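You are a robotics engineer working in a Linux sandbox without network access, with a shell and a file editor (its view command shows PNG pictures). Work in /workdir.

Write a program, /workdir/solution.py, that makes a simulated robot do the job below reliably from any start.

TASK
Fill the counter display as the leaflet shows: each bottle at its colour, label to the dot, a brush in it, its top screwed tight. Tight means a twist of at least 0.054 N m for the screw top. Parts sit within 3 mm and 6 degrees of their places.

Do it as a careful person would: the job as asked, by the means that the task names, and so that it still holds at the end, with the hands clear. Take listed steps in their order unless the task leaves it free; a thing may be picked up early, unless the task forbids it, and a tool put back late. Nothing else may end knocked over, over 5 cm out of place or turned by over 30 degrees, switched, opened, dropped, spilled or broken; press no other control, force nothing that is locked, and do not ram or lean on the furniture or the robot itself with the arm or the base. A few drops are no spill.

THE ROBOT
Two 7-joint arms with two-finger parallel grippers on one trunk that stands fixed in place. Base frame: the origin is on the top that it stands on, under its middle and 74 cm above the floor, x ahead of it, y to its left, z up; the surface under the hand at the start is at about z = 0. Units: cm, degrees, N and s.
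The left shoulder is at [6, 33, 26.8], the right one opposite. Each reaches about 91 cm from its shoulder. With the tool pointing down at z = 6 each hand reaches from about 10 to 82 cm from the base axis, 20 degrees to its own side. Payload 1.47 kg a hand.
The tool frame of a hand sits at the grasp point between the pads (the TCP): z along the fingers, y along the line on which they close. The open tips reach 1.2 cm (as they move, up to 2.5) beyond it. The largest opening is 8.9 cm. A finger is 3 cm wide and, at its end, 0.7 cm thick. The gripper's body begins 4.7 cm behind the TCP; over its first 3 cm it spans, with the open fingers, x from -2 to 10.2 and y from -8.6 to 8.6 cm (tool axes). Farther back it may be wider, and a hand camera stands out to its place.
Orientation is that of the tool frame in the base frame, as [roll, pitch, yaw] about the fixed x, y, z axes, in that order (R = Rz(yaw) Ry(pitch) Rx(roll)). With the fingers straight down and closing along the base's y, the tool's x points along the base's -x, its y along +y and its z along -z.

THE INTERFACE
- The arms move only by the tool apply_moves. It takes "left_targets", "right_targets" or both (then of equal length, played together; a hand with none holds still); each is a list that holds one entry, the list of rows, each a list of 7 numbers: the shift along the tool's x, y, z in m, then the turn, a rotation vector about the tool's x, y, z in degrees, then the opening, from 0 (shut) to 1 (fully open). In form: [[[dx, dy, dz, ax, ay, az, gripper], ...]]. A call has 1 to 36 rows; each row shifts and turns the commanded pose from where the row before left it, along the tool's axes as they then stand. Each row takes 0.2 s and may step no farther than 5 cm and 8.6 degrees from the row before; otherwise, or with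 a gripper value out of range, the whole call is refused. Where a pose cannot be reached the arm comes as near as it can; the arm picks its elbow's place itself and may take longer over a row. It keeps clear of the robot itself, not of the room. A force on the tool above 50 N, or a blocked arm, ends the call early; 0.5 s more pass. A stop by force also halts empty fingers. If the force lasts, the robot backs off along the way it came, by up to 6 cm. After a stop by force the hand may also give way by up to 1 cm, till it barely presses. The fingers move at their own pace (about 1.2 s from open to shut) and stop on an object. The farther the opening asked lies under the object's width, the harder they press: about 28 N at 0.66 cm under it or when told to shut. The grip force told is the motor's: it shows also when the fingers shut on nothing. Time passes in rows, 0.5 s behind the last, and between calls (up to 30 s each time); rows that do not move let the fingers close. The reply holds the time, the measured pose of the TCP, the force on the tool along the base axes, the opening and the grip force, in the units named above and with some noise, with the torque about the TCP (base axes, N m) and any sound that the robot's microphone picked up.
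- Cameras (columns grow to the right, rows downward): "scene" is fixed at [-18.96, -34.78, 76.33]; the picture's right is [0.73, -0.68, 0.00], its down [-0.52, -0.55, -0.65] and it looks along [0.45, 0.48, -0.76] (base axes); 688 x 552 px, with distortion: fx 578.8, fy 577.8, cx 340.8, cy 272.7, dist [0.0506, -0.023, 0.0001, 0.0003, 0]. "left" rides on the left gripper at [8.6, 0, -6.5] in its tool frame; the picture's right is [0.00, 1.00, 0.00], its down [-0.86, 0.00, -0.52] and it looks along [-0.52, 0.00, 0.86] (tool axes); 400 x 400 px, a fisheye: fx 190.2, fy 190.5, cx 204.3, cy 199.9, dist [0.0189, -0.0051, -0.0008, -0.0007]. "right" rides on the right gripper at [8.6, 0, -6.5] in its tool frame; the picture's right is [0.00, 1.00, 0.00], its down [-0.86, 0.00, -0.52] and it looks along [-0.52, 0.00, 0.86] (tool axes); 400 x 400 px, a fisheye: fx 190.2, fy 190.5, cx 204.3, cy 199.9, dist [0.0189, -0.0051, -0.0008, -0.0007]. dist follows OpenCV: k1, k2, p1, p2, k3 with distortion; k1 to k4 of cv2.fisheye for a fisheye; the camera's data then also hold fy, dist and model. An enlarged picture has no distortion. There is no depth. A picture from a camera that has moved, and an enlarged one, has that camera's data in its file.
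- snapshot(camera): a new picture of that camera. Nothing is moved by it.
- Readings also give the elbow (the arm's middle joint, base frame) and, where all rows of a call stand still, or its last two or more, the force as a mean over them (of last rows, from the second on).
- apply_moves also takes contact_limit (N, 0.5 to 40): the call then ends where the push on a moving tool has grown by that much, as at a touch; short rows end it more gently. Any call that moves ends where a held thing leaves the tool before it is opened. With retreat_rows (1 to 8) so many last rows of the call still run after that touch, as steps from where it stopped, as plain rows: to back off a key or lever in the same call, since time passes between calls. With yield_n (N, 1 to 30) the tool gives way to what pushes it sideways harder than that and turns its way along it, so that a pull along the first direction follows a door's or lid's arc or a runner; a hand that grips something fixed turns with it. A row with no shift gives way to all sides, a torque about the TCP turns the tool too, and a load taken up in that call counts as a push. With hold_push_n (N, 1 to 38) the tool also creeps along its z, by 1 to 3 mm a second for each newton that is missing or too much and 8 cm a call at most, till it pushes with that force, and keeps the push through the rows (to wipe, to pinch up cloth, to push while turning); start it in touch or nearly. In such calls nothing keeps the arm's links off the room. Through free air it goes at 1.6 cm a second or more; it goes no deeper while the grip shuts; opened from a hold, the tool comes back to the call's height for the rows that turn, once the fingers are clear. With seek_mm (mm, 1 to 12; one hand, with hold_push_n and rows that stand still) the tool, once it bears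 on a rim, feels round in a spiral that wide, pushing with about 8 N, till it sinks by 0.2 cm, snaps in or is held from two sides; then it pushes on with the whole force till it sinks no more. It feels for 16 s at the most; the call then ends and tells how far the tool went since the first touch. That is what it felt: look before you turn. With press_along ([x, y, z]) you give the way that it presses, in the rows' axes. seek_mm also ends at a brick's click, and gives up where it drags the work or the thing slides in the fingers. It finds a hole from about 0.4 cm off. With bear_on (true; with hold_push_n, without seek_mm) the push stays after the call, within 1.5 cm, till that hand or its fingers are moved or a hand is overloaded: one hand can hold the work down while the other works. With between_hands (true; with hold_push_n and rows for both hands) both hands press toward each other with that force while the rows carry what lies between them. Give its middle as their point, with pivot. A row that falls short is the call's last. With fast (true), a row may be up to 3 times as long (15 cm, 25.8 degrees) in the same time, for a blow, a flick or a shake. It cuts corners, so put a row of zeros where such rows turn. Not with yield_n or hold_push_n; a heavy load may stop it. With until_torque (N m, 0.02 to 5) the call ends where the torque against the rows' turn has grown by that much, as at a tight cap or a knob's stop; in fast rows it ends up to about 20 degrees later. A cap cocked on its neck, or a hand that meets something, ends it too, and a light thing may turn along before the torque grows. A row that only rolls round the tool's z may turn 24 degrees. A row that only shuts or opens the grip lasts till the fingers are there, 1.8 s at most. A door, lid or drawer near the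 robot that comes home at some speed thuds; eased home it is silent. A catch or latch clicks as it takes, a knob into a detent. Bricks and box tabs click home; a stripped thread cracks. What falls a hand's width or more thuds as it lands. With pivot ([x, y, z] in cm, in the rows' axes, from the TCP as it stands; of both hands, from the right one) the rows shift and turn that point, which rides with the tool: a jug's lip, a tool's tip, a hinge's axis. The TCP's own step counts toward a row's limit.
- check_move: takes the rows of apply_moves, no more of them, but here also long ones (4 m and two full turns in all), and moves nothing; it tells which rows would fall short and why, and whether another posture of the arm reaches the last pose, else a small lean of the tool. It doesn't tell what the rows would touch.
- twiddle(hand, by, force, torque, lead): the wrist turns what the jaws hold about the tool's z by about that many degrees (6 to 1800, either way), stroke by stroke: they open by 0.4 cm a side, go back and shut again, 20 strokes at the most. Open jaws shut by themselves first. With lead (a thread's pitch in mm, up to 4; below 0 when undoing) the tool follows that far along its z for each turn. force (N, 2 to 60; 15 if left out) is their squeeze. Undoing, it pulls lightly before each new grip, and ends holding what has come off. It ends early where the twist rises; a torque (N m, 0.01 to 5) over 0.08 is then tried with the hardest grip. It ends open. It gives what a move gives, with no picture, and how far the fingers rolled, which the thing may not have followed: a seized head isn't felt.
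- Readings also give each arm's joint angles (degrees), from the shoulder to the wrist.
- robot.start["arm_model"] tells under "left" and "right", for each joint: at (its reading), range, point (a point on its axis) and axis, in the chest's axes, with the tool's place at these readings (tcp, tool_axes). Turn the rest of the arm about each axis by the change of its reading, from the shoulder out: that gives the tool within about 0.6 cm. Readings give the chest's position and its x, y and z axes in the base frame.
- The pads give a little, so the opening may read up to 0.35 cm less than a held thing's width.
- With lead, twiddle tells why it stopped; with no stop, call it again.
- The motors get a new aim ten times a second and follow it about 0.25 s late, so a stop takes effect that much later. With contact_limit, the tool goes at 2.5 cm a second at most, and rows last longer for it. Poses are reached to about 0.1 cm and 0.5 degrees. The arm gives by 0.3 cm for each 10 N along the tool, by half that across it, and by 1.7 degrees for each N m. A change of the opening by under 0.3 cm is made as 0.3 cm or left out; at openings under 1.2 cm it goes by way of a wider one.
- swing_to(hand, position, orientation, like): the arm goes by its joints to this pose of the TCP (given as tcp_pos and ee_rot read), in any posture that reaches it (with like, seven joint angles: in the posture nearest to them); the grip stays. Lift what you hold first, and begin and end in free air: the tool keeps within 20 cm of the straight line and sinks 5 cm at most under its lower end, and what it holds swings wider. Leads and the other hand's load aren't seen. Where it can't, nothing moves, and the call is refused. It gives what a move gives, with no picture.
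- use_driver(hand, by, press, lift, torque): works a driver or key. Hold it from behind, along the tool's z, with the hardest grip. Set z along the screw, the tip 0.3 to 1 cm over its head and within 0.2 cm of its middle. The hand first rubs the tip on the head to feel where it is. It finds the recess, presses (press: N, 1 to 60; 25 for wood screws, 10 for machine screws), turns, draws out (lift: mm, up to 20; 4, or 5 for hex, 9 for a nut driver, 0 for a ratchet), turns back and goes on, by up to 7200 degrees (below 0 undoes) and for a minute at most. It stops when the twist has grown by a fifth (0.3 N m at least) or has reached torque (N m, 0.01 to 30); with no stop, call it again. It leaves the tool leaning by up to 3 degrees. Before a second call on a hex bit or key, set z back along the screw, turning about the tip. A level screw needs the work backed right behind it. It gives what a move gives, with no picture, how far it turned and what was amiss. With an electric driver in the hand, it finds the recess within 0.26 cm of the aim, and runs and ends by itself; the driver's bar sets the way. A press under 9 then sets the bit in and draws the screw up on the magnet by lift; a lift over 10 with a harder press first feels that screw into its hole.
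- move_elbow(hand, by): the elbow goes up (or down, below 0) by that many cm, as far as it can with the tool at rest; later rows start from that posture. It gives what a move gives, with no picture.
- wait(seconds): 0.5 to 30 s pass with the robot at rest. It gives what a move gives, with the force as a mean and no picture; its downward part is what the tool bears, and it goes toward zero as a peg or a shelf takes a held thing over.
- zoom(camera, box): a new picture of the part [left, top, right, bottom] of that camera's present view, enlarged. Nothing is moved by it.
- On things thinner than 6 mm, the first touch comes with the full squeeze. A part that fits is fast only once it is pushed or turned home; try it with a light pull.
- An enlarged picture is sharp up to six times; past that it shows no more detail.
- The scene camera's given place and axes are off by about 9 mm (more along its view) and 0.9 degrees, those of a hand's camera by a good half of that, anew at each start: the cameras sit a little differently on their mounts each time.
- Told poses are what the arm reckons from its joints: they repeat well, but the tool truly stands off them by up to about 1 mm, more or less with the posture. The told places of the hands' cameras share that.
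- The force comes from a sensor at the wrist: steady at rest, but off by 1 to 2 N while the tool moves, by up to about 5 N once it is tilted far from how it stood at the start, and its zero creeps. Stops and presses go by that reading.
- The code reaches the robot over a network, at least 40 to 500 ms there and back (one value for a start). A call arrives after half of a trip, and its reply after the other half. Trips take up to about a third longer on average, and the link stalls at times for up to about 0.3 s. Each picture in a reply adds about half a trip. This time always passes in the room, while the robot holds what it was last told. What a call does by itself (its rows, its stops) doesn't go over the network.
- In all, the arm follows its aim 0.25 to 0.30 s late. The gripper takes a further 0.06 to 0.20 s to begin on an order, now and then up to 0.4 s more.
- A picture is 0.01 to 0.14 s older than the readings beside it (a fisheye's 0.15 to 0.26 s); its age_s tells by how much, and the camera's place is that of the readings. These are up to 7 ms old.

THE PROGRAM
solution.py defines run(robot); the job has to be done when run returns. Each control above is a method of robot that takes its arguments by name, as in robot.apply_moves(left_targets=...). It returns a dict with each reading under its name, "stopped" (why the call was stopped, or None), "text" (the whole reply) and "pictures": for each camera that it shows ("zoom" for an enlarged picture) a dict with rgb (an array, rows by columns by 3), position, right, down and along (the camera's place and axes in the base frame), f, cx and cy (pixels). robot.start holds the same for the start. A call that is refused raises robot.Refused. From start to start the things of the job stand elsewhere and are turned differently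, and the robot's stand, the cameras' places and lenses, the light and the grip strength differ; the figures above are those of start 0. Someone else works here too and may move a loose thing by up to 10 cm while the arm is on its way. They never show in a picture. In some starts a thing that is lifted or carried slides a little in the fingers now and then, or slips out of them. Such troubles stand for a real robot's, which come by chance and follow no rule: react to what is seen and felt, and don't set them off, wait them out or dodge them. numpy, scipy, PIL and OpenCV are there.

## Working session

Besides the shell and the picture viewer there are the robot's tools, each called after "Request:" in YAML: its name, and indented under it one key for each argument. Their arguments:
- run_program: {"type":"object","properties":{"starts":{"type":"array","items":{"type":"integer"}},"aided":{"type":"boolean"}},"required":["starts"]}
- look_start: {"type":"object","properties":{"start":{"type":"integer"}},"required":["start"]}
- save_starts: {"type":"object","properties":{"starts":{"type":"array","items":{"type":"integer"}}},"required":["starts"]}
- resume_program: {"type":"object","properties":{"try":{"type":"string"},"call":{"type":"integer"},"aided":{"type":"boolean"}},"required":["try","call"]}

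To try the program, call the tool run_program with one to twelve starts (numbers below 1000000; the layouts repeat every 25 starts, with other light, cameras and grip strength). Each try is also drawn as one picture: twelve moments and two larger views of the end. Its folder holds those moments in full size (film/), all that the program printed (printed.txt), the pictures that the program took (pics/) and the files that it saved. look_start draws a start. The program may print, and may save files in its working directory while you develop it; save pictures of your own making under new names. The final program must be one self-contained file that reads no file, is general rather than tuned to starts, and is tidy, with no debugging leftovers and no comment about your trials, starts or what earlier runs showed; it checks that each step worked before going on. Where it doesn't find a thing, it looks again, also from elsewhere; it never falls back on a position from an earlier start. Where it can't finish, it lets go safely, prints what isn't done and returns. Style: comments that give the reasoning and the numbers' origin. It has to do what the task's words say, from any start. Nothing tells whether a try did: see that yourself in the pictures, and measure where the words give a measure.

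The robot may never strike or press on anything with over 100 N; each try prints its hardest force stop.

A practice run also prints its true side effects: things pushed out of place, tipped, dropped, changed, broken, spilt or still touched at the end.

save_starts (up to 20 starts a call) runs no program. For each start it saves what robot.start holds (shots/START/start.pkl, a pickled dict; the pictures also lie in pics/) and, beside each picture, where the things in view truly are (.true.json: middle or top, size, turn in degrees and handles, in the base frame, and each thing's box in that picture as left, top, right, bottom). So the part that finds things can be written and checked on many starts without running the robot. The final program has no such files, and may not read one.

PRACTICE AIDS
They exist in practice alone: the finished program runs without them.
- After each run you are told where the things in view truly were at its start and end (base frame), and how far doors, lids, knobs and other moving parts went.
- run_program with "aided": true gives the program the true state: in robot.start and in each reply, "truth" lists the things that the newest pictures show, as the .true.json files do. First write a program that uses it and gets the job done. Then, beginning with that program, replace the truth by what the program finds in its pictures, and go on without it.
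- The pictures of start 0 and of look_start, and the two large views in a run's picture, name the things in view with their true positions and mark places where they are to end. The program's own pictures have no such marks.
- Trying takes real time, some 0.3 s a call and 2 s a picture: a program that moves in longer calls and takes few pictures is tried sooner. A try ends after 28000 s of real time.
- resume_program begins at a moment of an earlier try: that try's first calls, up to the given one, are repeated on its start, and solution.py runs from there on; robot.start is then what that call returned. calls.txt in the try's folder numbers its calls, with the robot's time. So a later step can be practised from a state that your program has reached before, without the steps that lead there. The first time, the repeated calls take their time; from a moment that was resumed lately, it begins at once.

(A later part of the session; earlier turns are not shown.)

```bash
cd /workdir; cat src/30_arm.py src/40_hand.py
```

```text
# ======================================================================================
# The arms' shape and reach
# ======================================================================================

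# The joints' axes and the links' lengths of arm_model with all joints at zero. The left
# arm is the mirror image of the right one.
JOINT_AXES = "zyzyzyz"
UPPER_ARM = vec(5.25, 0, 29.3)
FOREARM = vec(-7.75, 0, 34.25)
WRIST_TO_TCP = vec(-7.6, 0, 24.68)
TOOL_AT_ZERO = np.diag([-1.0, -1.0, 1.0])
FULL_OPENING = 8.88

# Balls (x, y, z, radius) that cover the links, read off side views of the arm. Links 1
# to 3 count from the shoulder, link 4 from the elbow, links 5 and 6 from the wrist.
LINK_BALLS = {
    1: [(0, -1.5, -11, 4.7), (0, -5, -5, 4.0), (0, -5, 0, 4.7), (0, 1, 0, 4.7)],
    2: [(0, 8.5, 0, 4.7), (0, 8.5, 7, 4.3), (0, 4, 12, 4.7), (0, 0, 16, 4.6)],
    3: [(1, 1.5, 22, 4.5), (5.25, 5, 29.3, 4.3), (5.25, -1, 29.3, 4.3)],
    4: [(0, -7.5, 0, 4.4), (-4.5, -6, 5.5, 4.3), (-7.75, -1, 11, 4.4)],
    5: [(0, 0, -16, 4.0), (0, -2.5, -11, 3.8), (0, -6, -5.5, 3.2), (0, -5.5, 0, 3.8)],
    6: [(0, 0, 0, 3.9), (-7.6, 0, -0.8, 3.9), (-4, 0, 2.5, 3.9), (-7.6, 0, 5, 3.9)],
}
BALL_LINK = np.array([link for link, balls in LINK_BALLS.items() for _ in balls])
BALLS = np.array([ball for balls in LINK_BALLS.values() for ball in balls], float)

# The gripper's body, its camera and the box on its back, in the tool frame.
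BODY_BALLS = np.array(
    [(0, y, -6.6, 2.5) for y in (-3, 0, 3)] + [(0, y, -10, 3.2) for y in (-2.2, 2.2)]
    + [(0, y, -14.5, 3.9) for y in (-1, 1)]
    + [(9.3, 0, -8.1, 2.3), (5.5, 0, -11.3, 1.2), (-4.5, 0, -10, 2.3)], float)
FINGER_BALLS = 28   # so many of hand_balls() belong to the fingers


def tip_reach(opening):
    """How far the tips stand beyond the TCP: they swing on links of 5.5 cm."""
    return np.sqrt(5.5 ** 2 - (opening / 2 - 0.85) ** 2) - 3.0


def hand_balls(opening):
    """Balls that cover the hand: pads (3.1 by 0.7 cm), the bars behind them, the links."""
    tip, y = tip_reach(opening), opening / 2
    finger = [(x, y + 0.35, tip - back, 0.36)
              for x in (-1.2, 0, 1.2) for back in (0.36, 1.7, 3.2)]
    finger += [(0, y + 0.7, tip - 1.6, 0.8), (0, y + 0.7, tip - 3.0, 0.8),
               (0, y + 1.2, tip - 4.6, 1.5), (0, y + 3.0, tip - 5.9, 1.0),
               (0, 5.0 + 0.62 * y, -3.6 - 0.7 * y, 1.0)]
    finger = np.array(finger, float)
    return np.vstack([finger, finger * (1, -1, 1, 1), BODY_BALLS])


class Kinematics:
    """Forward and inverse kinematics of one arm, on arrays of postures in degrees."""

    def __init__(self, start, side):
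        model = start["arm_model"][side]
        self.shoulder = vec(*start["chest position"]) + model["point"][0]
        self.range = np.array(model["range"], float)
        self.mirror = np.diag([1.0, -1.0 if side == "left" else 1.0, 1.0])

    def chain(self, q):
        """Each link's origin and axes, and the TCP, for a right arm at the origin."""
        R, origin, links = np.eye(3), np.zeros((len(q), 3)), []
        for joint, axis in enumerate(JOINT_AXES):
            if joint in (3, 4, 6):
                origin = origin + R @ {3: UPPER_ARM, 4: FOREARM, 6: WRIST_TO_TCP}[joint]
            R = R @ rot(axis, q[:, joint])
            links.append((origin, R))
        return links

    def forward(self, q):
        """The TCP's places, the tool's axes and the middles of the links' balls."""
        links = self.chain(q)
        middles = [origin[:, None] + BALLS[BALL_LINK == link, :3] @ R.swapaxes(1, 2)
                   for link, (origin, R) in enumerate(links, start=1)]
        tcp, R = links[-1]
        return (tcp @ self.mirror + self.shoulder,
                self.mirror @ R @ TOOL_AT_ZERO @ self.mirror,
                np.concatenate(middles, axis=1) @ self.mirror + self.shoulder)

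    def pose(self, q):
        p, R, _ = self.forward(q[None])
        return Pose(p[0], R[0])

    def follow(self, q, pose, rounds=3):
        """Where postures go for a pose nearby: the robot takes the least joint motion.

        Those that don't get there come back as NaN.
        """
        p = self.mirror @ (pose.p - self.shoulder)
        R7 = self.mirror @ pose.R @ self.mirror @ TOOL_AT_ZERO
        for _ in range(rounds):
            links = self.chain(q)
            tcp, R = links[-1]
            axes = np.stack([R[:, :, "xyz".index(axis)]
                             for axis, (_, R) in zip(JOINT_AXES, links)], axis=1)
            arms = tcp[:, None] - np.stack([origin for origin, _ in links], axis=1)
            J = np.concatenate([np.cross(axes, arms), 30 * axes], axis=2)   # 30 cm a radian
            error = np.hstack([p - tcp, 15 * np.cross(R, R7, axis=1).sum(axis=2)])
            weights = np.linalg.solve(J.swapaxes(1, 2) @ J + 0.1 * np.eye(6), error[..., None])
            q = q + np.degrees(J @ weights)[..., 0]
        return np.where(norm(error)[:, None] < 0.3, q, np.nan)

    def inverse(self, pose):
        """Postures for a pose, always in the same order; NaN where one doesn't exist.

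        The spare joint is spent on the side of the tool to which the wrist stands off.
        That fixes the wrist and so the elbow's angle; the forearm has to be square to
        the sixth axis, which leaves two swivels, each with two shoulder postures.
        """
        p = self.mirror @ (pose.p - self.shoulder)
        R7 = self.mirror @ pose.R @ self.mirror @ TOOL_AT_ZERO
        q7 = wrap(np.arange(0.0, 360.0, 6.0) - heading(-p @ R7))
        R6 = R7 @ rot("z", -q7)
        wrist = p - R6 @ WRIST_TO_TCP
        a, b = norm(UPPER_ARM), norm(FOREARM)
        with np.errstate(invalid="ignore"):
            q4 = np.degrees(np.arccos(UPPER_ARM @ FOREARM / (a * b))
                            + np.arccos((norm(wrist) ** 2 - a * a - b * b) / (2 * a * b)))
            bend = rot("y", q4)
            line0 = unit(UPPER_ARM + bend @ FOREARM)
            across0 = np.cross([0.0, 1.0, 0.0], line0)
            line, axis6 = unit(wrist), R6[:, :, 1]
            lean = np.sum(line * axis6, axis=1)
            square = axis6 - lean[:, None] * line
            share = (-lean * np.sum(bend[:, :, 2] * line0, axis=1)
                     / (np.sum(bend[:, :, 2] * across0, axis=1) * norm(square)))[:, None]
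            rest = np.sqrt(1 - share ** 2) * np.cross(unit(square), line)
        frame0 = np.stack([line0, across0, np.cross(line0, across0)], axis=1)
        postures = []
        for across in (share * unit(square) + rest, share * unit(square) - rest):
            R3 = np.stack([line, across, np.cross(line, across)], axis=2) @ frame0
            R56 = (R3 @ bend).swapaxes(1, 2) @ R6
            q5 = np.degrees(np.arctan2(-R56[:, 0, 1], R56[:, 1, 1]))
            q6 = wrap(np.degrees(np.arctan2(-R56[:, 2, 0], R56[:, 2, 2])) - 40) + 40
            for s in (1, -1):
                q1 = np.degrees(np.arctan2(s * R3[:, 1, 2], s * R3[:, 0, 2]))
                q2 = s * np.degrees(np.arccos(np.clip(R3[:, 2, 2], -1, 1)))
                q3 = np.degrees(np.arctan2(s * R3[:, 2, 1], -s * R3[:, 2, 0]))
                postures.append(np.stack([q1, q2, q3, q4, q5, q6, q7], axis=1))
        return np.concatenate(postures)

    def slack(self, q):
        """Degrees left to the nearest joint limit; negative for a posture that is NaN."""
        left = np.minimum(q - self.range[:, 0], self.range[:, 1] - q)
        return np.nan_to_num(left, nan=-1.0).min(axis=-1)


# ======================================================================================
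# Moving a hand and looking with it
# ======================================================================================

class Link:
    """The robot's controls, with its newest readings."""

    def __init__(self, robot):
        self.robot, self.readings = robot, robot.start

    def call(self, control, **arguments):
        try:
            reply = getattr(self.robot, control)(**arguments)
        except self.robot.Refused as refusal:
            raise Trouble(f"{control} was refused: {refusal}") from refusal
        if "left_tcp_pos" in reply:
            self.readings = reply
        return reply


class Hand:
    def __init__(self, link, side):
        self.link, self.side = link, side
        self.arm = Kinematics(link.readings, side)
        self.mount = Mount()
        self.lens = link.readings["pictures"][side]
        self.aim = self.pose    # the commanded pose, from which rows count
        self.asked = min(self.opening, FULL_OPENING)
        self.load = None        # the thing that it holds
        self.hold = None        # that thing's pose in the tool frame

    def reading(self, name):
        return np.array(self.link.readings[f"{self.side}_{name}"], float)

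    @property
    def pose(self):
        turned = Rotation.from_euler("xyz", self.reading("ee_rot"), degrees=True)
        return Pose(self.reading("tcp_pos"), turned.as_matrix())

    @property
    def posture(self):
        return self.reading("joint angles")

    @property
    def opening(self):
        return float(self.reading("gripper_width"))

    def rows(self, path):
        return [[*(a.local(b.p) / 100).tolist(), *rotvec(a.R.T @ b.R).tolist(),
                 self.asked / FULL_OPENING] for a, b in zip(path, path[1:])]

    def move(self, *poses, step=4.0, angle=8.0, rest=1, **limits):
        """Go straight through the poses and rest some rows. Tells if a limit stopped it."""
        path = along_path([self.aim, *poses], step, angle) + [poses[-1]] * rest
        for first in range(0, len(path) - 1, 36):
            part = path[first:first + 37]
            targets = {f"{self.side}_targets": [self.rows(part)]}
            stopped = self.link.call("apply_moves", **targets, **limits)["stopped"]
            self.aim = part[-1]
            if stopped:
                # After a stop the commanded pose lies on the path, as far as the tool got.
                here = self.pose
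                self.aim = min(along_path(part, 0.02, 0.25),
                               key=lambda p: norm(vec(*p.gap(here)) * (1, 0.1)))
            distance, turned = self.aim.gap(self.pose)
            # The commanded pose isn't told and drifts from the sum of the rows, while the
            # measured one sticks some 0.03 cm off it: halfway between them is the best guess.
            astray = distance > 0.6 or turned > 3.0
            self.aim = self.aim.toward(self.pose, 1.0 if astray else 0.5)
            if stopped:
                return stopped
            if astray:
                raise Trouble(f"the {self.side} hand fell short by {distance:.1f} cm")
        return None

    def reaches(self, *poses):
        """Ask the robot whether it would get through these poses."""
        rows = self.rows(along_path([self.aim, *poses], 10.0, 60.0))
        reply = self.link.call("check_move", **{f"{self.side}_targets": [rows]})
        return "fall short" not in reply["text"]

    def grip(self, opening):
        self.asked = float(np.clip(opening, 0.0, FULL_OPENING))
        targets = {f"{self.side}_targets": [self.rows([self.aim, self.aim])]}
        self.link.call("apply_moves", **targets)

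    def swing(self, posture, pose=None):
        """Go by the joints to a posture; its pose may be given more exactly."""
        pose = pose or self.arm.pose(posture)
        angles = Rotation.from_matrix(pose.R).as_euler("xyz", degrees=True)
        reply = self.link.call("swing_to", hand=self.side, position=pose.p.tolist(),
                               orientation=angles.tolist(), like=posture.tolist())
        distance, turned = pose.gap(self.pose)
        if reply["stopped"] or distance > 1.0 or turned > 4.0:
            self.aim = self.pose
            raise Trouble(f"the {self.side} arm's swing ended early: {reply['stopped']}")
        self.aim = pose

    def snapshot(self):
        data = self.link.call("snapshot", camera=self.side)["pictures"][self.side]
        return Picture(data, self.pose, self.mount)

    def zoom(self, point, radius):
        """An enlarged picture of a ball about a point, or None if that is out of view."""
        direction = Pose(self.pose.at(self.mount.place), self.pose.R @ CAMERA_AXES).local(point)
        whole = Picture(self.lens, self.pose, self.mount)
        middle, size = whole.pixels(direction), min(whole.rgb.shape[:2])
        if not whole.inside(middle, 20):
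            return None
        # Enlarging more than six times shows no more detail.
        half = np.clip(whole.focal[0] * np.arctan(radius / norm(direction)), size / 12, size / 3)
        middle = np.clip(middle, half, size - half)
        box = [int(round(v)) for v in (*(middle - half), *(middle + half))]
        data = self.link.call("zoom", camera=self.side, box=box)["pictures"]["zoom"]
        return Picture(data, self.pose, self.mount)
```

```bash
cd /workdir; cat src/50_room.py
```

```text
# ======================================================================================
# The room, and ways through it
# ======================================================================================

# The robot's own fixed parts: the post with its plate, pole and head, and for each arm
# a flange, a column and the plugs behind it.
POLE = Pose((0, 0, 11), rot("y", -16.7))
FIXTURES = [(Pose((0, 0, 2)), (10, 10, 4), 5), (Pose((0, 0, 6)), (8, 8, 5), 4),
            (Pose((-2, 0, 9.3)), (18, 5.6, 3.6), 0), (POLE @ Pose((0, 0, 35)), (3.4, 3.4, 72), 1.7),
            (Pose((-20, 0, 81)), (16, 16, 12), 0)]
for _y in (-33, 33):
    FIXTURES += [(Pose((6, _y, 0.5)), (12.7, 12.7, 1.0), 6.35),
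                 (Pose((6, _y, 8)), (9.4, 9.4, 16), 4.7), (Pose((-1, _y, 3)), (7, 5, 4), 1)]

# The air to leave round each part. The links get most: the robot picks its elbow's place.
FINGER_AIR, BODY_AIR, LINK_AIR, ROBOT_AIR, WALL_AIR = 0.1, 0.5, 2.0, 0.6, 1.5
TRAVEL_AIR = 1.5    # added on the way from one place to another
HIGHEST_THING = 12.0


class Room:
    """What is known to be in the hands' way."""

    def __init__(self, hands):
        self.hands, self.things = hands, []
        # Nothing is assumed about the room beyond the part of the top that was seen.
        self.sides = [-52.0, 52.0]
        self.furniture = None   # a Furniture, once it has been mapped

    def all(self, kind):
        return [thing for thing in self.things if thing.kind == kind]

    def other(self, hand):
        return next(other for other in self.hands if other is not hand)

    def parking(self, hand, work):
        """A posture out of the other hand's way: the arm stands up over its base.

        The shoulder is broad, so it turns its narrow side to work that is close by.
        """
        to_work = hand.arm.mirror @ (work - hand.arm.shoulder)
        posture = vec(0, -25, 0, 55, 0, 35, 0)
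        parked = np.abs(hand.posture - posture)[1:].max() < 20
        posture[0] = hand.posture[0] if parked else np.clip(hand.posture[0], -90, 90)
        if norm(to_work[:2]) < 28:
            narrow = np.clip(heading(to_work), -170, 170)
            if not parked or abs(narrow - posture[0]) > 12:
                posture[0] = narrow
        return hand.posture if parked and posture[0] == hand.posture[0] else posture

    def distance(self, points, solids):
        """From points to the top, the walls, the furniture and the given solids."""
        x, y, z = np.moveaxis(points, -1, 0)
        d = np.minimum(z, np.minimum(y - self.sides[0], self.sides[1] - y) - WALL_AIR)
        if self.furniture is None:
            d = np.minimum(d, np.minimum(z - HIGHEST_THING, np.maximum(42 - x, z - 28)))
        else:
            d = np.minimum(d, self.furniture.distance(points))
        low = z < HIGHEST_THING + 10
        if solids is not None and low.any():
            d[low] = np.minimum(d[low], solids.distance(points[low]))
        return d


class Obstacles:
    """The room as one arm meets it, with the other arm in a given posture."""

    fixtures = Solids(FIXTURES)

    def __init__(self, room, hand, other_posture, skip=()):
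        self.room, self.hand, self.arm = room, hand, hand.arm
        boxes = [box for thing in room.things if thing not in skip and thing is not hand.load
                 for box in thing.boxes()]
        self.solids = Solids(boxes) if boxes else None
        other = room.other(hand)
        tcp, R, links = other.arm.forward(other_posture[None])
        balls = hand_balls(FULL_OPENING)[FINGER_BALLS // 2 - 5:]
        self.other = (np.vstack([links[0], Pose(tcp[0], R[0]).at(balls[:, :3])]),
                      np.concatenate([BALLS[:, 3], balls[:, 3] + 2.0]))

    @staticmethod
    def between(points, radii, others, other_radii):
        square = (np.sum(points ** 2, axis=-1)[..., None] - 2 * points @ others.swapaxes(-1, -2)
                  + np.sum(others ** 2, axis=-1)[..., None, :])
        return (np.sqrt(np.abs(square)) - radii[:, None] - other_radii).min(axis=(-1, -2))

    def around(self, points, radii, air):
        """The least spare air of each set of balls, toward all but this arm's own links."""
        room = (self.room.distance(points, self.solids) - radii - air).min(axis=-1)
        robot = np.minimum((self.fixtures.distance(points) - radii).min(axis=-1) + 0.4,
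                           self.between(points, radii, *self.other))
        return np.minimum(room, robot - ROBOT_AIR)

    def hand_spare(self, tcp, R, balls):
        points = tcp[:, None] + balls[:, :3] @ R.swapaxes(1, 2)
        air = np.full(len(balls), BODY_AIR)
        air[:FINGER_BALLS] = FINGER_AIR
        return self.around(points, balls[:, 3], air), points

    def arm_spare(self, q, balls):
        """The spare air in each posture; below zero, something is too close."""
        tcp, R, links = self.arm.forward(q)
        spare, points = self.hand_spare(tcp, R, balls)
        moving = BALL_LINK >= 3
        spare = np.minimum(spare, self.around(links[:, moving], BALLS[moving, 3], LINK_AIR))
        ends = [(points, balls[:, 3], 4), (links[:, BALL_LINK == 6], BALLS[BALL_LINK == 6, 3], 3),
                (links[:, BALL_LINK == 5], BALLS[BALL_LINK == 5, 3], 1)]
        for middles, radii, last_link in ends:
            inner = BALL_LINK <= last_link
            own = self.between(middles, radii, links[:, inner], BALLS[inner, 3])
            spare = np.minimum(spare, own - ROBOT_AIR)
        return spare

    def sees(self, posture, camera, target):
        """Whether the line of sight passes everything, this arm included."""
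        line = np.linspace(target + UP * 0.5, camera, 40)[:-8]
        width = np.full(len(line), 0.4)
        links = self.arm.forward(posture[None])[2][0]
        blocks = [self.fixtures.distance(line).min() - 0.4, self.between(line, width, *self.other),
                  self.between(line, width, links, BALLS[:, 3])]
        if self.solids is not None:
            blocks.append(self.solids.distance(line).min() - 0.4)
        if self.room.furniture is not None:
            blocks.append(self.room.furniture.distance(line[4:]).min())
        return min(blocks) > 0

    def postures(self, poses, balls):
        """Costs and first postures, the best first, that lead straight through the poses."""
        path = along_path(poses, 3.0, 20.0)
        spare, _ = self.hand_spare(np.array([pose.p for pose in path]),
                                   np.array([pose.R for pose in path]), balls)
        if spare.min() < 0:
            return []
        first = self.arm.inverse(poses[0])
        first = first[self.arm.slack(first) > 3]
        # An upright elbow (third and fifth joint near zero) keeps the arm over the things
        # and clear of the post; a straight wrist or arm makes the joints race.
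        cost = (np.abs(first[:, [2, 4]]).sum(axis=1) / 120 + np.abs(first[:, 0]) / 400
                + np.abs(first - self.hand.posture).max(axis=1) / 500
                + np.maximum(25 - np.abs(first[:, 5]), 0) / 10
                + np.maximum(50 - first[:, 3], 0) / 10)
        alive, q = np.arange(len(first)), first
        least = np.full(len(first), 1.5)
        for pose in path:
            if not len(alive):
                return []
            reached = self.arm.follow(q, pose)
            fine = (self.arm.slack(reached) > 2) & (np.abs(reached - q).max(axis=1) < 30)
            alive, q = alive[fine], reached[fine]
            if len(alive):
                least[alive] = np.minimum(least[alive], self.arm_spare(q, balls))
                cost[alive] += np.maximum(10 - self.arm.slack(q), 0) / (10 * len(path))
                alive, q = alive[least[alive] >= 0], q[least[alive] >= 0]
        cost += (1.5 - least) * 0.8
        return [(cost[i], first[i]) for i in alive[np.argsort(cost[alive])]]

    def route(self, goal, balls, keep_up=None):
        """Postures that lead from the present one to the goal by straight joint moves.

        keep_up is a direction in the tool frame that has to stay about upright.
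        """
        start = self.hand.posture
        ends = np.array([start, goal])
        end_places, end_axes, _ = self.arm.forward(ends)
        end_spares = self.arm_spare(ends, balls) - 0.1
        lean = 0.0 if keep_up is None else min(0.9, (end_axes @ keep_up)[:, 2].min() - 0.05)

        def is_free(a, b):
            q = np.linspace(a, b, int(np.abs(b - a)[:6].max() / 2 + abs(b - a)[6] / 6) + 3)
            tcp, R, _ = self.arm.forward(q)
            if keep_up is not None and (R @ keep_up)[:, 2].min() < lean:
                return False
            # Near either end the way can't be roomier than that end itself.
            need = (end_spares + 0.1 * norm(tcp[:, None] - end_places)).min(axis=1)
            need = np.minimum(need, TRAVEL_AIR)
            return all((self.arm_spare(q[part], balls) >= need[part]).all()
                       for part in (np.s_[::5], np.s_[:]))

        def lifted(q, by):
            pose = self.arm.pose(q).shifted(by)
            if keep_up is not None and lean > 0.5:
                now = pose.R @ keep_up
                pose.R = turn(np.degrees(np.cross(now, UP))) @ pose.R
            return self.arm.follow(q[None], pose, 8)[0]

        if is_free(start, goal):
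            return [goal]
        # Two trees grow from the ends, first just upward and then ever more at random.
        random = np.random.default_rng(0)
        trees = [[[start]], [[goal]]]
        for attempt in range(400):
            side = attempt % 2
            if attempt < 8:
                via = lifted(ends[side], UP * (5, 10, 16, 24)[attempt // 2])
            else:
                spread = min(attempt / 2, 50)
                via = start + random.uniform(-0.1, 1.1) * (goal - start)
                via = lifted(via + random.normal(0, spread, 7), UP * random.uniform(0, 15))
            if self.arm.slack(via) < 3 or self.arm_spare(via[None], balls)[0] < 0:
                continue
            links = [next((branch for branch in sorted(tree, key=lambda b: (
                len(b) * 40 + norm(b[-1] - via)))[:3] if is_free(branch[-1], via)), None)
                for tree in trees]
            if all(links):
                way = links[0] + [via] + links[1][::-1]
                for i in range(len(way) - 2, 0, -1):
                    if is_free(way[i - 1], way[i + 1]):
                        del way[i]
                return way[1:]
            for tree, branch in zip(trees, links):
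                if branch:
                    tree.append(branch + [via])
        return None


def ranked(options, solve):
    """Solutions in the order of their whole cost, solving no more options than needed.

    options are (cost, option); solve(option) gives None or (further cost, solution).
    """
    solved = []
    for index, (cost, option) in enumerate(sorted(options, key=lambda pair: pair[0])):
        while solved and solved[0][0] < cost + 0.5:
            yield heapq.heappop(solved)[2]
        answer = solve(option)
        if answer is not None:
            heapq.heappush(solved, (cost + answer[0], index, answer[1]))
    yield from (solution for _, _, solution in sorted(solved))


class Mover:
    """Takes a hand to a posture, after the other arm has got out of the way."""

    def __init__(self, room):
        self.room, self.working = room, None

    def obstacles(self, hand, work, skip=()):
        return Obstacles(self.room, hand, self.room.parking(self.room.other(hand), work), skip)

    @staticmethod
    def balls(hand):
        balls = hand_balls(hand.asked if hand.load is None else hand.opening)
        if hand.load is None:
            return balls
        load = vec(*LOAD_BALLS[hand.load.kind])
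        return np.vstack([balls, np.c_[hand.hold.at(load[:, :3]), load[:, 3]]])

    def travel(self, hand, goal, pose=None):
        obstacles = Obstacles(self.room, hand, self.room.other(hand).posture)
        is_open_bottle = hand.load is not None and hand.load.kind == "bottle"
        way = obstacles.route(goal, self.balls(hand), hand.hold.R[:, 2] if is_open_bottle else None)
        if way is None:
            raise Trouble(f"there is no free way for the {hand.side} arm")
        for a, b in zip([hand.posture] + way, way):
            # Short swings, which the robot takes as they are instead of finding its own.
            for count in itertools.count(1):
                q = np.linspace(a, b, 4 * count + 1)
                tcp = hand.arm.forward(q)[0]
                bulge = tcp[2::4] - (tcp[:-1:4] + tcp[4::4]) / 2
                if norm(bulge).max() < 8 and bulge[:, 2].min() > -2:
                    break
            for posture in q[4:-1:4]:
                hand.swing(posture)
            hand.swing(b, pose if b is way[-1] else None)

    def park(self, hand, work):
        posture = self.room.parking(hand, work)
        if np.abs(posture - hand.posture).max() > 1:
            self.travel(hand, posture)

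    def go(self, hand, posture, pose, work):
        self.park(self.room.other(hand), work)
        self.travel(hand, posture, pose)
        self.working = hand

    def cost_of(self, hand):
        """Changing hands takes time."""
        return 0.0 if hand is self.working else 0.8
```

```bash
cd /workdir; cat src/60_display.py src/70_eyes.py; cat dev/env.py dev/wrap.py dev/build.py dev/e12.py dev/mont.py
```

```text
# ======================================================================================
# Finding the display, and learning from its dots how the cameras sit
# ======================================================================================

def search_display(picture, near, reach, yaws):
    """The display's rough pose: a dark slab with a row of bright dots along one side."""
    points = patch(near, reach + 20, 0.3, DISPLAY_TOP)
    bright = np.minimum(np.exp(picture.logs.max(axis=2) - picture.table[1]), 1.0)
    pixels = picture.project(points)
    bright = np.where(picture.inside(pixels), picture.read(bright, pixels), 0.5)
    bare = picture.read(picture.bare, pixels)
    kernel = patch((0, 0), 20, 0.3, 0)

    def scores(yaw):
        local = kernel @ rot("z", yaw)
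        slab = within(local, (0, 3.3), (15.7, 4.7))
        round_it = within(local, (0, 3.3), (18, 7)) & ~within(local, (0, 3.3), (16.5, 5.5))
        to_dot = np.hypot(local[..., 0] % 5 - 2.5, local[..., 1])
        between = slab & (np.abs(local[..., 1]) < 1.4) & (to_dot > 1.3)
        dots = slab & (to_dot < DOT_RADIUS) & (np.abs(local[..., 0]) < 15)
        return (correlate(bright, contrast(dots, between))
                + 0.5 * correlate(bare, contrast(round_it, slab)))

    score, pose = best_place(points, scores, yaws, near, reach)
    return pose if score > 0.5 else None


def measure_dots(picture, display, reach):
    """The middles of the dots that are wholly in view, by their white rings."""
    radius = norm(patch((0, 0), 1.25, 0.05, 0))
    weights = contrast((radius > 0.7) & (radius < DOT_RADIUS), (radius > 1.0) & (radius < 1.25))
    found = {}
    for k, guess in enumerate(display.at(DOTS)):
        if not picture.inside(picture.project(guess), 5):
            continue
        points = patch(guess, reach + 1.3, 0.05, DISPLAY_TOP)
        score = correlate(picture.sample(picture.white, points), weights)
        _, rough = best_place(points, lambda _: score, [0], guess, reach)
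        dot, fitting, growth = fit_outline([(picture, picture.white)],
                                           circle(DOT_RADIUS, DISPLAY_TOP, 48), rough, 2,
                                           (0.25, 0.12, 0.06))
        if fitting > 0.85 and abs(growth) < 0.1:
            found[k] = dot.raised(DISPLAY_TOP).p
    return found


def display_from_dots(dots, display):
    """The pose that puts the dots where they were seen; a lone dot leaves the yaw as it is."""
    model, seen = DOTS[list(dots)], np.array(list(dots.values()))
    along = (model - model.mean(axis=0))[:, 0] @ (seen - seen.mean(axis=0))
    yaw = heading(along + 5 * display.R[:, 0])
    return upright((seen - model @ rot("z", yaw).T).mean(axis=0) * (1, 1, 0), yaw)


def calibrate(mount, sightings, display):
    """Set the camera's mount so that the dots stand still from view to view.

    sightings are a picture, a dot's number and the pixel at which that dot is seen. Gives
    the display's pose and the miss that is left, in cm.
    """
    def misses(x):
        mount.place, mount.twist = CAMERA_PLACE + x[:3], x[3:6]
        dots = upright((x[6], x[7], 0), x[8]).at(DOTS)
        out = [(picture.project(dots[k]) - pixel) / picture.focal
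               * picture.camera.local(dots[k])[2] for picture, k, pixel in sightings]
        return np.concatenate(out + [0.01 * x[:6]])    # the told mount is a weak hint

    fit = least_squares(misses, [0] * 6 + [*display.p[:2], display.yaw], loss="soft_l1",
                        f_scale=0.05, x_scale=1.0, diff_step=None)
    left = np.sqrt(np.mean(misses(fit.x)[:-6] ** 2))
    return upright((fit.x[6], fit.x[7], 0), fit.x[8]), float(left)


# ======================================================================================
# Looking: where to hold a camera, and what its pictures add to the room
# ======================================================================================

class Eyes:
    def __init__(self, room, mover):
        self.room, self.mover = room, mover
        self.survey = []    # whole pictures of the table as it stands now

    def take_up(self, options, target, skip=(), sight=True):
        """Bring a hand to the best of (cost, (hand, pose)) that sees the target."""
        obstacles = {hand: self.mover.obstacles(hand, target) for hand in self.room.hands}
        screens = {hand: self.mover.obstacles(hand, target, skip) for hand in self.room.hands}

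        def solve(option):
            hand, pose = option
            for cost, posture in obstacles[hand].postures([pose], self.mover.balls(hand))[:5]:
                if not sight or screens[hand].sees(posture, pose.at(hand.mount.place), target):
                    return cost, (hand, posture, pose)
            return None

        options = [(cost + self.mover.cost_of(option[0]), option) for cost, option in options]
        for hand, posture, pose in itertools.islice(ranked(options, solve), 4):
            try:
                self.mover.go(hand, posture, pose, target)
                hand.move(pose, rest=0)
                return hand
            except Trouble as trouble:
                dbg("view failed", trouble)  # DBG
                continue
        return None

    def look_from(self, cameras, target, skip=(), hands=None, sight=True):
        """Hold a camera at the best of (cost, place), with the target clear of the fingers."""
        options = []
        for hand in hands or self.room.hands:
            if norm((target - hand.arm.shoulder)[:2]) > 90:
                continue
            for yaw, tilt in itertools.product(range(0, 360, 30), (10, -20, 40)):
                R = tool_down(yaw, tilt)
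                for cost, place in cameras:
                    right, down, along = (target - place) @ R @ CAMERA_AXES
                    sideways, upward = np.degrees(np.arctan2([right, -down], along))
                    # The fingertips come into view 7 degrees under the picture's middle.
                    if abs(sideways) < 35 and 0 < upward < 40:
                        cost += abs(tilt - 10) / 100 + abs(sideways) / 100
                        options.append((cost, (hand, Pose(place - R @ hand.mount.place, R))))
        return self.take_up(options, target, skip, sight)

    def overview(self, x, y, height=38.0, hands=None):
        """Add a whole picture from about this place, looking down."""
        cameras = [(norm(vec(*shift)) / 6, vec(x, y, height) + shift)
                   for shift in itertools.product((0, 6), (-6, 0, 6), (0, 6))]
        hand = self.look_from(cameras, vec(x, y, 0), hands=hands, sight=False)
        return hand and self.add(hand.snapshot())

    def add(self, picture):
        self.survey.append(picture)
        # The walls can't stand nearer than the table reaches.
        points = grid(np.arange(5, 45, 2), np.arange(-120, 121), [0])[:, :, 0]
        seen = points[0, picture.sample(picture.bare, points).mean(axis=0) > 0.25, 1]
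        self.room.sides = [min(self.room.sides[0], *seen + 1, 0),
                           max(self.room.sides[1], *seen - 1, 0)]
        return picture

    def find_display(self):
        for x, y in ((30, 0), (30, 25), (30, -25), (15, 15), (15, -15), (40, 0)):
            picture = self.overview(x, y)
            pose = picture and search_display(picture, vec(22, y, 0), 32, range(0, 360, 4))
            if pose is not None:
                return pose
        raise Trouble("the display is not to be seen")

    def learn_camera(self, hand, display):
        """Fit a camera's mount to the dots, seen as the hand turns about one upright axis."""
        sightings = []
        middle = display.at((0, 1.5, 0))
        outward = heading(middle - hand.arm.shoulder)
        for height, turned in ((15, -135), (15, -45), (15, 45), (15, 135), (29, 120), (29, -40)):
            options = [(distance / 2 + abs(more) / 10,
                        (hand, Pose(middle + distance * level(outward + way) + UP * height,
                                    tool_down(outward + turned + more))))
                       for distance in (0, 4, 8, 12) for way in (0, -60, 60, 180)
                       for more in (0, -20, 20) if distance or not way]
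            if self.take_up(options, display.at((0, 0, DISPLAY_TOP)), sight=False) is None:
                continue
            whole = self.add(hand.snapshot())
            rough = search_display(whole, display.p, 11, display.yaw + np.arange(-24, 25, 4))
            picture = hand.zoom(display.at((0, 0, DISPLAY_TOP)), 15)
            if rough is None or picture is None:
                continue
            if norm(rough.p - display.p) > 4:
                raise Trouble("the display has moved")
            sightings += [(picture, k, picture.project(dot))
                          for k, dot in measure_dots(picture, rough, 1.5).items()]
        if len({picture for picture, _, _ in sightings}) < 4:
            raise Trouble(f"the {hand.side} camera saw too few dots")
        display, miss = calibrate(hand.mount, sightings, display)
        dbg("mount", hand.side, hand.mount.place, hand.mount.twist, display.p, display.yaw, len(sightings), round(miss, 3))  # DBG
        if miss > 0.06:
            raise Trouble(f"the {hand.side} camera's views of the dots don't agree")
        return display


import sys,glob,pickle,time
sys.path.insert(0,'/workdir/dev')
import build
from mont import mont
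exec(compile(build.source(),'sol','exec'))
def dbg(*a,**k): pass
np.set_printoptions(precision=2,suppress=True,linewidth=200)
def rpose(r,h): return Pose(r[h+'_tcp_pos'],Rotation.from_euler('xyz',r[h+'_ee_rot'],degrees=True).as_matrix())
def rundirs(n): return sorted(glob.glob(f'/workdir/runs/{n:03d}_*'),key=lambda d:int(d.split('start')[-1]))
class Run:
    def __init__(s,d):
        s.d=d; s.n=int(d.split('start')[-1]); P=pickle.load(open(d+'/log.pkl','rb')); s.log=P['log']; s.start=P['start']; s.mounts={}
        for h,(p,t) in P['mounts'].items(): m=s.mounts[h]=Mount(); m.place,m.twist=p,t
        s.files=sorted([f for f in glob.glob(d+'/pics/*.png') if '/000_' not in f],key=lambda f:int(f.split('/')[-1].split('_')[0]))[-len(s.log):]
    def pic(s,i):
        e=s.log[i]; p=Picture(dict(e['data'],rgb=cv2.imread(s.files[i])[:,:,::-1].copy()),Pose(*e['tool']),s.mounts[e['side']]); p.e=e; p.n=i; return p
    def truth(s):
        out=[]
        for e in s.log:
            for t in e['truth'] or []:
                if not any(o['name']==t['name'] and norm(vec(*o['centre'])-t['centre'])<.8 for o in out): out.append(t)
        return out
def runs(*ns): return [Run(d) for n in ns for d in rundirs(n)]
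# ---- development wrapper ----
import pickle as _pk, time as _tm, sys as _sys, traceback as _tb
np.set_printoptions(precision=2,suppress=True,linewidth=250)
_S={'log':[],'t':0,'f':None,'truth':None,'link':None}
def dbg(*a):
    if _S['f'] is None: _S['f']=open('trace.txt','w')
    print('%.0f'%_S['t'],*[round(float(x),2) if isinstance(x,(float,np.floating)) else x for x in a],file=_S['f'],flush=True)
_call=Link.call
def _logged(self,control,**a):
    _S['link']=self
    try: r=_call(self,control,**a)
    except Trouble as e:
        h=a.get('hand'); dbg('REFUSED',control,e,h and np.array(a.get('like',[])),h and self.readings[h+'_joint angles'],h and self.readings[('left' if h=='right' else 'right')+'_joint angles']); raise
    _S['t']=self.readings['time']; _S['n']=_S.get('n',0)+1
    if r.get('truth') is not None: _S['truth']=r['truth']
    odd=[l for l in r['text'].split('\n') if not l.startswith(('left_','right_','chest','time','left joints','right joints')) and 'changed by as much' not in l]
    if odd and control not in('snapshot','zoom'): dbg('  TEXT',control,odd)
    if control in('snapshot','zoom'): _S['data']={k:v for k,v in list(r['pictures'].values())[0].items() if k!='rgb'}
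    return r
Link.call=_logged
def _wrap_pic(name):
    f=getattr(Hand,name)
    def g(self,*a):
        p=f(self,*a)
        if p is not None:
            p.n=len(_S['log']); fr=_sys._getframe(1)
            _S['log'].append(dict(tag=fr.f_code.co_name,up=fr.f_back.f_code.co_name,side=self.side,data=_S['data'],tool=(p.tool.p,p.tool.R),truth=_S['truth'],t=_S['t'],args=a,q=self.posture,oq=np.array(self.link.readings[('left' if self.side=='right' else 'right')+'_joint angles']),w=self.opening,load=self.load and (self.load.kind,self.hold.p,self.hold.R),call=_S['n']))
            _S.setdefault('mounts',{})[self.side]=self.mount
        return p
    setattr(Hand,name,g)
_wrap_pic('snapshot'); _wrap_pic('zoom')
def _finish(main):
    def run(robot):
        t0=_tm.time(); _S['start']={k:v for k,v in robot.start.items() if k!='pictures'}
        try: main(robot)
        except Exception: dbg(_tb.format_exc()); print(_tb.format_exc()[-600:])
        _pk.dump(dict(log=_S['log'],start=_S['start'],mounts={s:(m.place,m.twist) for s,m in _S.get('mounts',{}).items()}),open('log.pkl','wb')); dbg('END real',_tm.time()-t0,'cpu',_tm.process_time())
    return run
if 'run' in globals(): run=_finish(run)
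import sys,glob,re
def source(dbg=True):
    s=''.join(open(f).read() for f in sorted(glob.glob('/workdir/src/*.py')))
    if not dbg: s=''.join(l for l in s.splitlines(True) if '# DBG' not in l)
    return s.rstrip()+'\n'
if __name__=='__main__':
    if sys.argv[1]=='final': s=source(False)
    else: s=source()+'\n'+open('/workdir/dev/wrap.py').read()+''.join(open('/workdir/dev/'+f).read() for f in sys.argv[2:])
    open('/workdir/solution.py','w').write(s); compile(s,'solution.py','exec'); print(len(s.splitlines()),'lines')
def main(robot):
    L=Link(robot); H=[Hand(L,s) for s in('left','right')]; room=Room(H); M=Mover(room); E=Eyes(room,M)
    for h in H:
        if h.pose.p[2]<33: h.move(h.pose.raised(33-h.pose.p[2]))
        E.add(h.snapshot())
    D=E.find_display(); y=D.p[1]; dbg(D.p,D.yaw)
    first=M.working
    for h in(first,room.other(first)):
        s=1 if h.side=='left' else -1
        try: D=E.learn_camera(h,D)
        except Trouble as e: dbg('TROUBLE',e)
        for x,dy in[(46,8),(46,34),(22,36)]: dbg(x,dy,bool(E.overview(x,y+s*dy,hands=[h])))
        dbg(bool(E.overview(12,s*14,hands=[h])))
    dbg(room.sides)
run=_finish(main)
import sys,glob,cv2,numpy as np
def mont(files,out,cols=4,size=400,labels=None):
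    ims=[]
    for i,f in enumerate(files):
        im=cv2.imread(f) if isinstance(f,str) else f
        k=size/max(im.shape[:2]); im=cv2.resize(im,None,fx=k,fy=k,interpolation=cv2.INTER_CUBIC if k>1 else cv2.INTER_AREA)
        c=np.zeros((size,size,3),np.uint8); c[:im.shape[0],:im.shape[1]]=im[:size,:size]
        t=labels[i] if labels else (f.split('/')[-1][:-4] if isinstance(f,str) else str(i))
        cv2.putText(c,t,(4,16),0,.5,(0,255,255),1); ims.append(c)
    while len(ims)%cols: ims.append(np.zeros_like(ims[0]))
    cv2.imwrite(out,np.vstack([np.hstack(ims[i:i+cols]) for i in range(0,len(ims),cols)]))
if __name__=='__main__':
    d=sorted(glob.glob(f'/workdir/runs/{int(sys.argv[1]):03d}_*'))[0]
    fs=sorted(glob.glob(d+'/pics/*.png'),key=lambda f:int(f.split('/')[-1].split('_')[0])); fs=[f for f in fs if '/000_' not in f]
    a,b=(int(sys.argv[2]),int(sys.argv[3])) if len(sys.argv)>3 else (0,9999)
    fs=[f for f in fs if a<=int(f.split('/')[-1].split('_')[0])<=b]
    mont(fs,'/workdir/view/a.png',int(sys.argv[4]) if len(sys.argv)>4 else 4,int(sys.argv[5]) if len(sys.argv)>5 else 400)
```

```bash
cd /workdir; ls runs | tail -12; ls shots | head -40; cat runs/018*start0/trace.txt | grep -v TEXT | head -30; python3 dev/mont.py 18 0 100 7 280; ls runs/018*start0/pics | head -80 | tr '\n' ' '
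```

```text
014_start13
015_start13
016_start13
017_start0
017_start21
017_start5
018_start0
018_start13
018_start20
018_start24
018_start5
018_start6
0
1
10
11
12
13
14
15
16
17
18
19
2
20
21
22
23
24
3
4
5
6
7
8
9
14 [25.3 23.1  0. ] -136.0
39 mount left [ 8.8  -0.1  -6.41] [-0.26  0.92 -1.79] [25.01 23.12  0.  ] -133.59 36 0.01
42 46 8 True
46 46 34 True
48 22 36 True
54 True
86 mount right [ 8.95 -0.94 -6.63] [-0.14  2.68 -4.01] [24.87 23.    0.  ] -130.31 36 0.03
89 46 8 True
94 46 34 True
99 22 36 True
102 True
102 [-52.0, np.float64(81.0)]
102 END real 44.82 cpu 4.48
000_left.json 000_left.png 000_right.json 000_right.png 000_scene.json 000_scene.png 002_left.json 002_left.png 003_right.json 003_right.png 012_left.json 012_left.png 016_left.json 016_left.png 017_zoom.json 017_zoom.png 020_left.json 020_left.png 021_zoom.json 021_zoom.png 025_left.json 025_left.png 026_zoom.json 026_zoom.png 030_left.json 030_left.png 031_zoom.json 031_zoom.png 034_left.json 034_left.png 035_zoom.json 035_zoom.png 039_left.json 039_left.png 040_zoom.json 040_zoom.png 043_left.json 043_left.png 048_left.json 048_left.png 051_left.json 051_left.png 056_left.json 056_left.png 066_right.json 066_right.png 067_zoom.json 067_zoom.png 071_right.json 071_right.png 072_zoom.json 072_zoom.png 075_right.json 075_right.png 076_zoom.json 076_zoom.png 080_right.json 080_right.png 081_zoom.json 081_zoom.png 085_right.json 085_right.png 086_zoom.json 086_zoom.png 090_right.json 090_right.png 091_zoom.json 091_zoom.png 094_right.json 094_right.png 099_right.json 099_right.png 104_right.json 104_right.png 108_right.json 108_right.png 
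```

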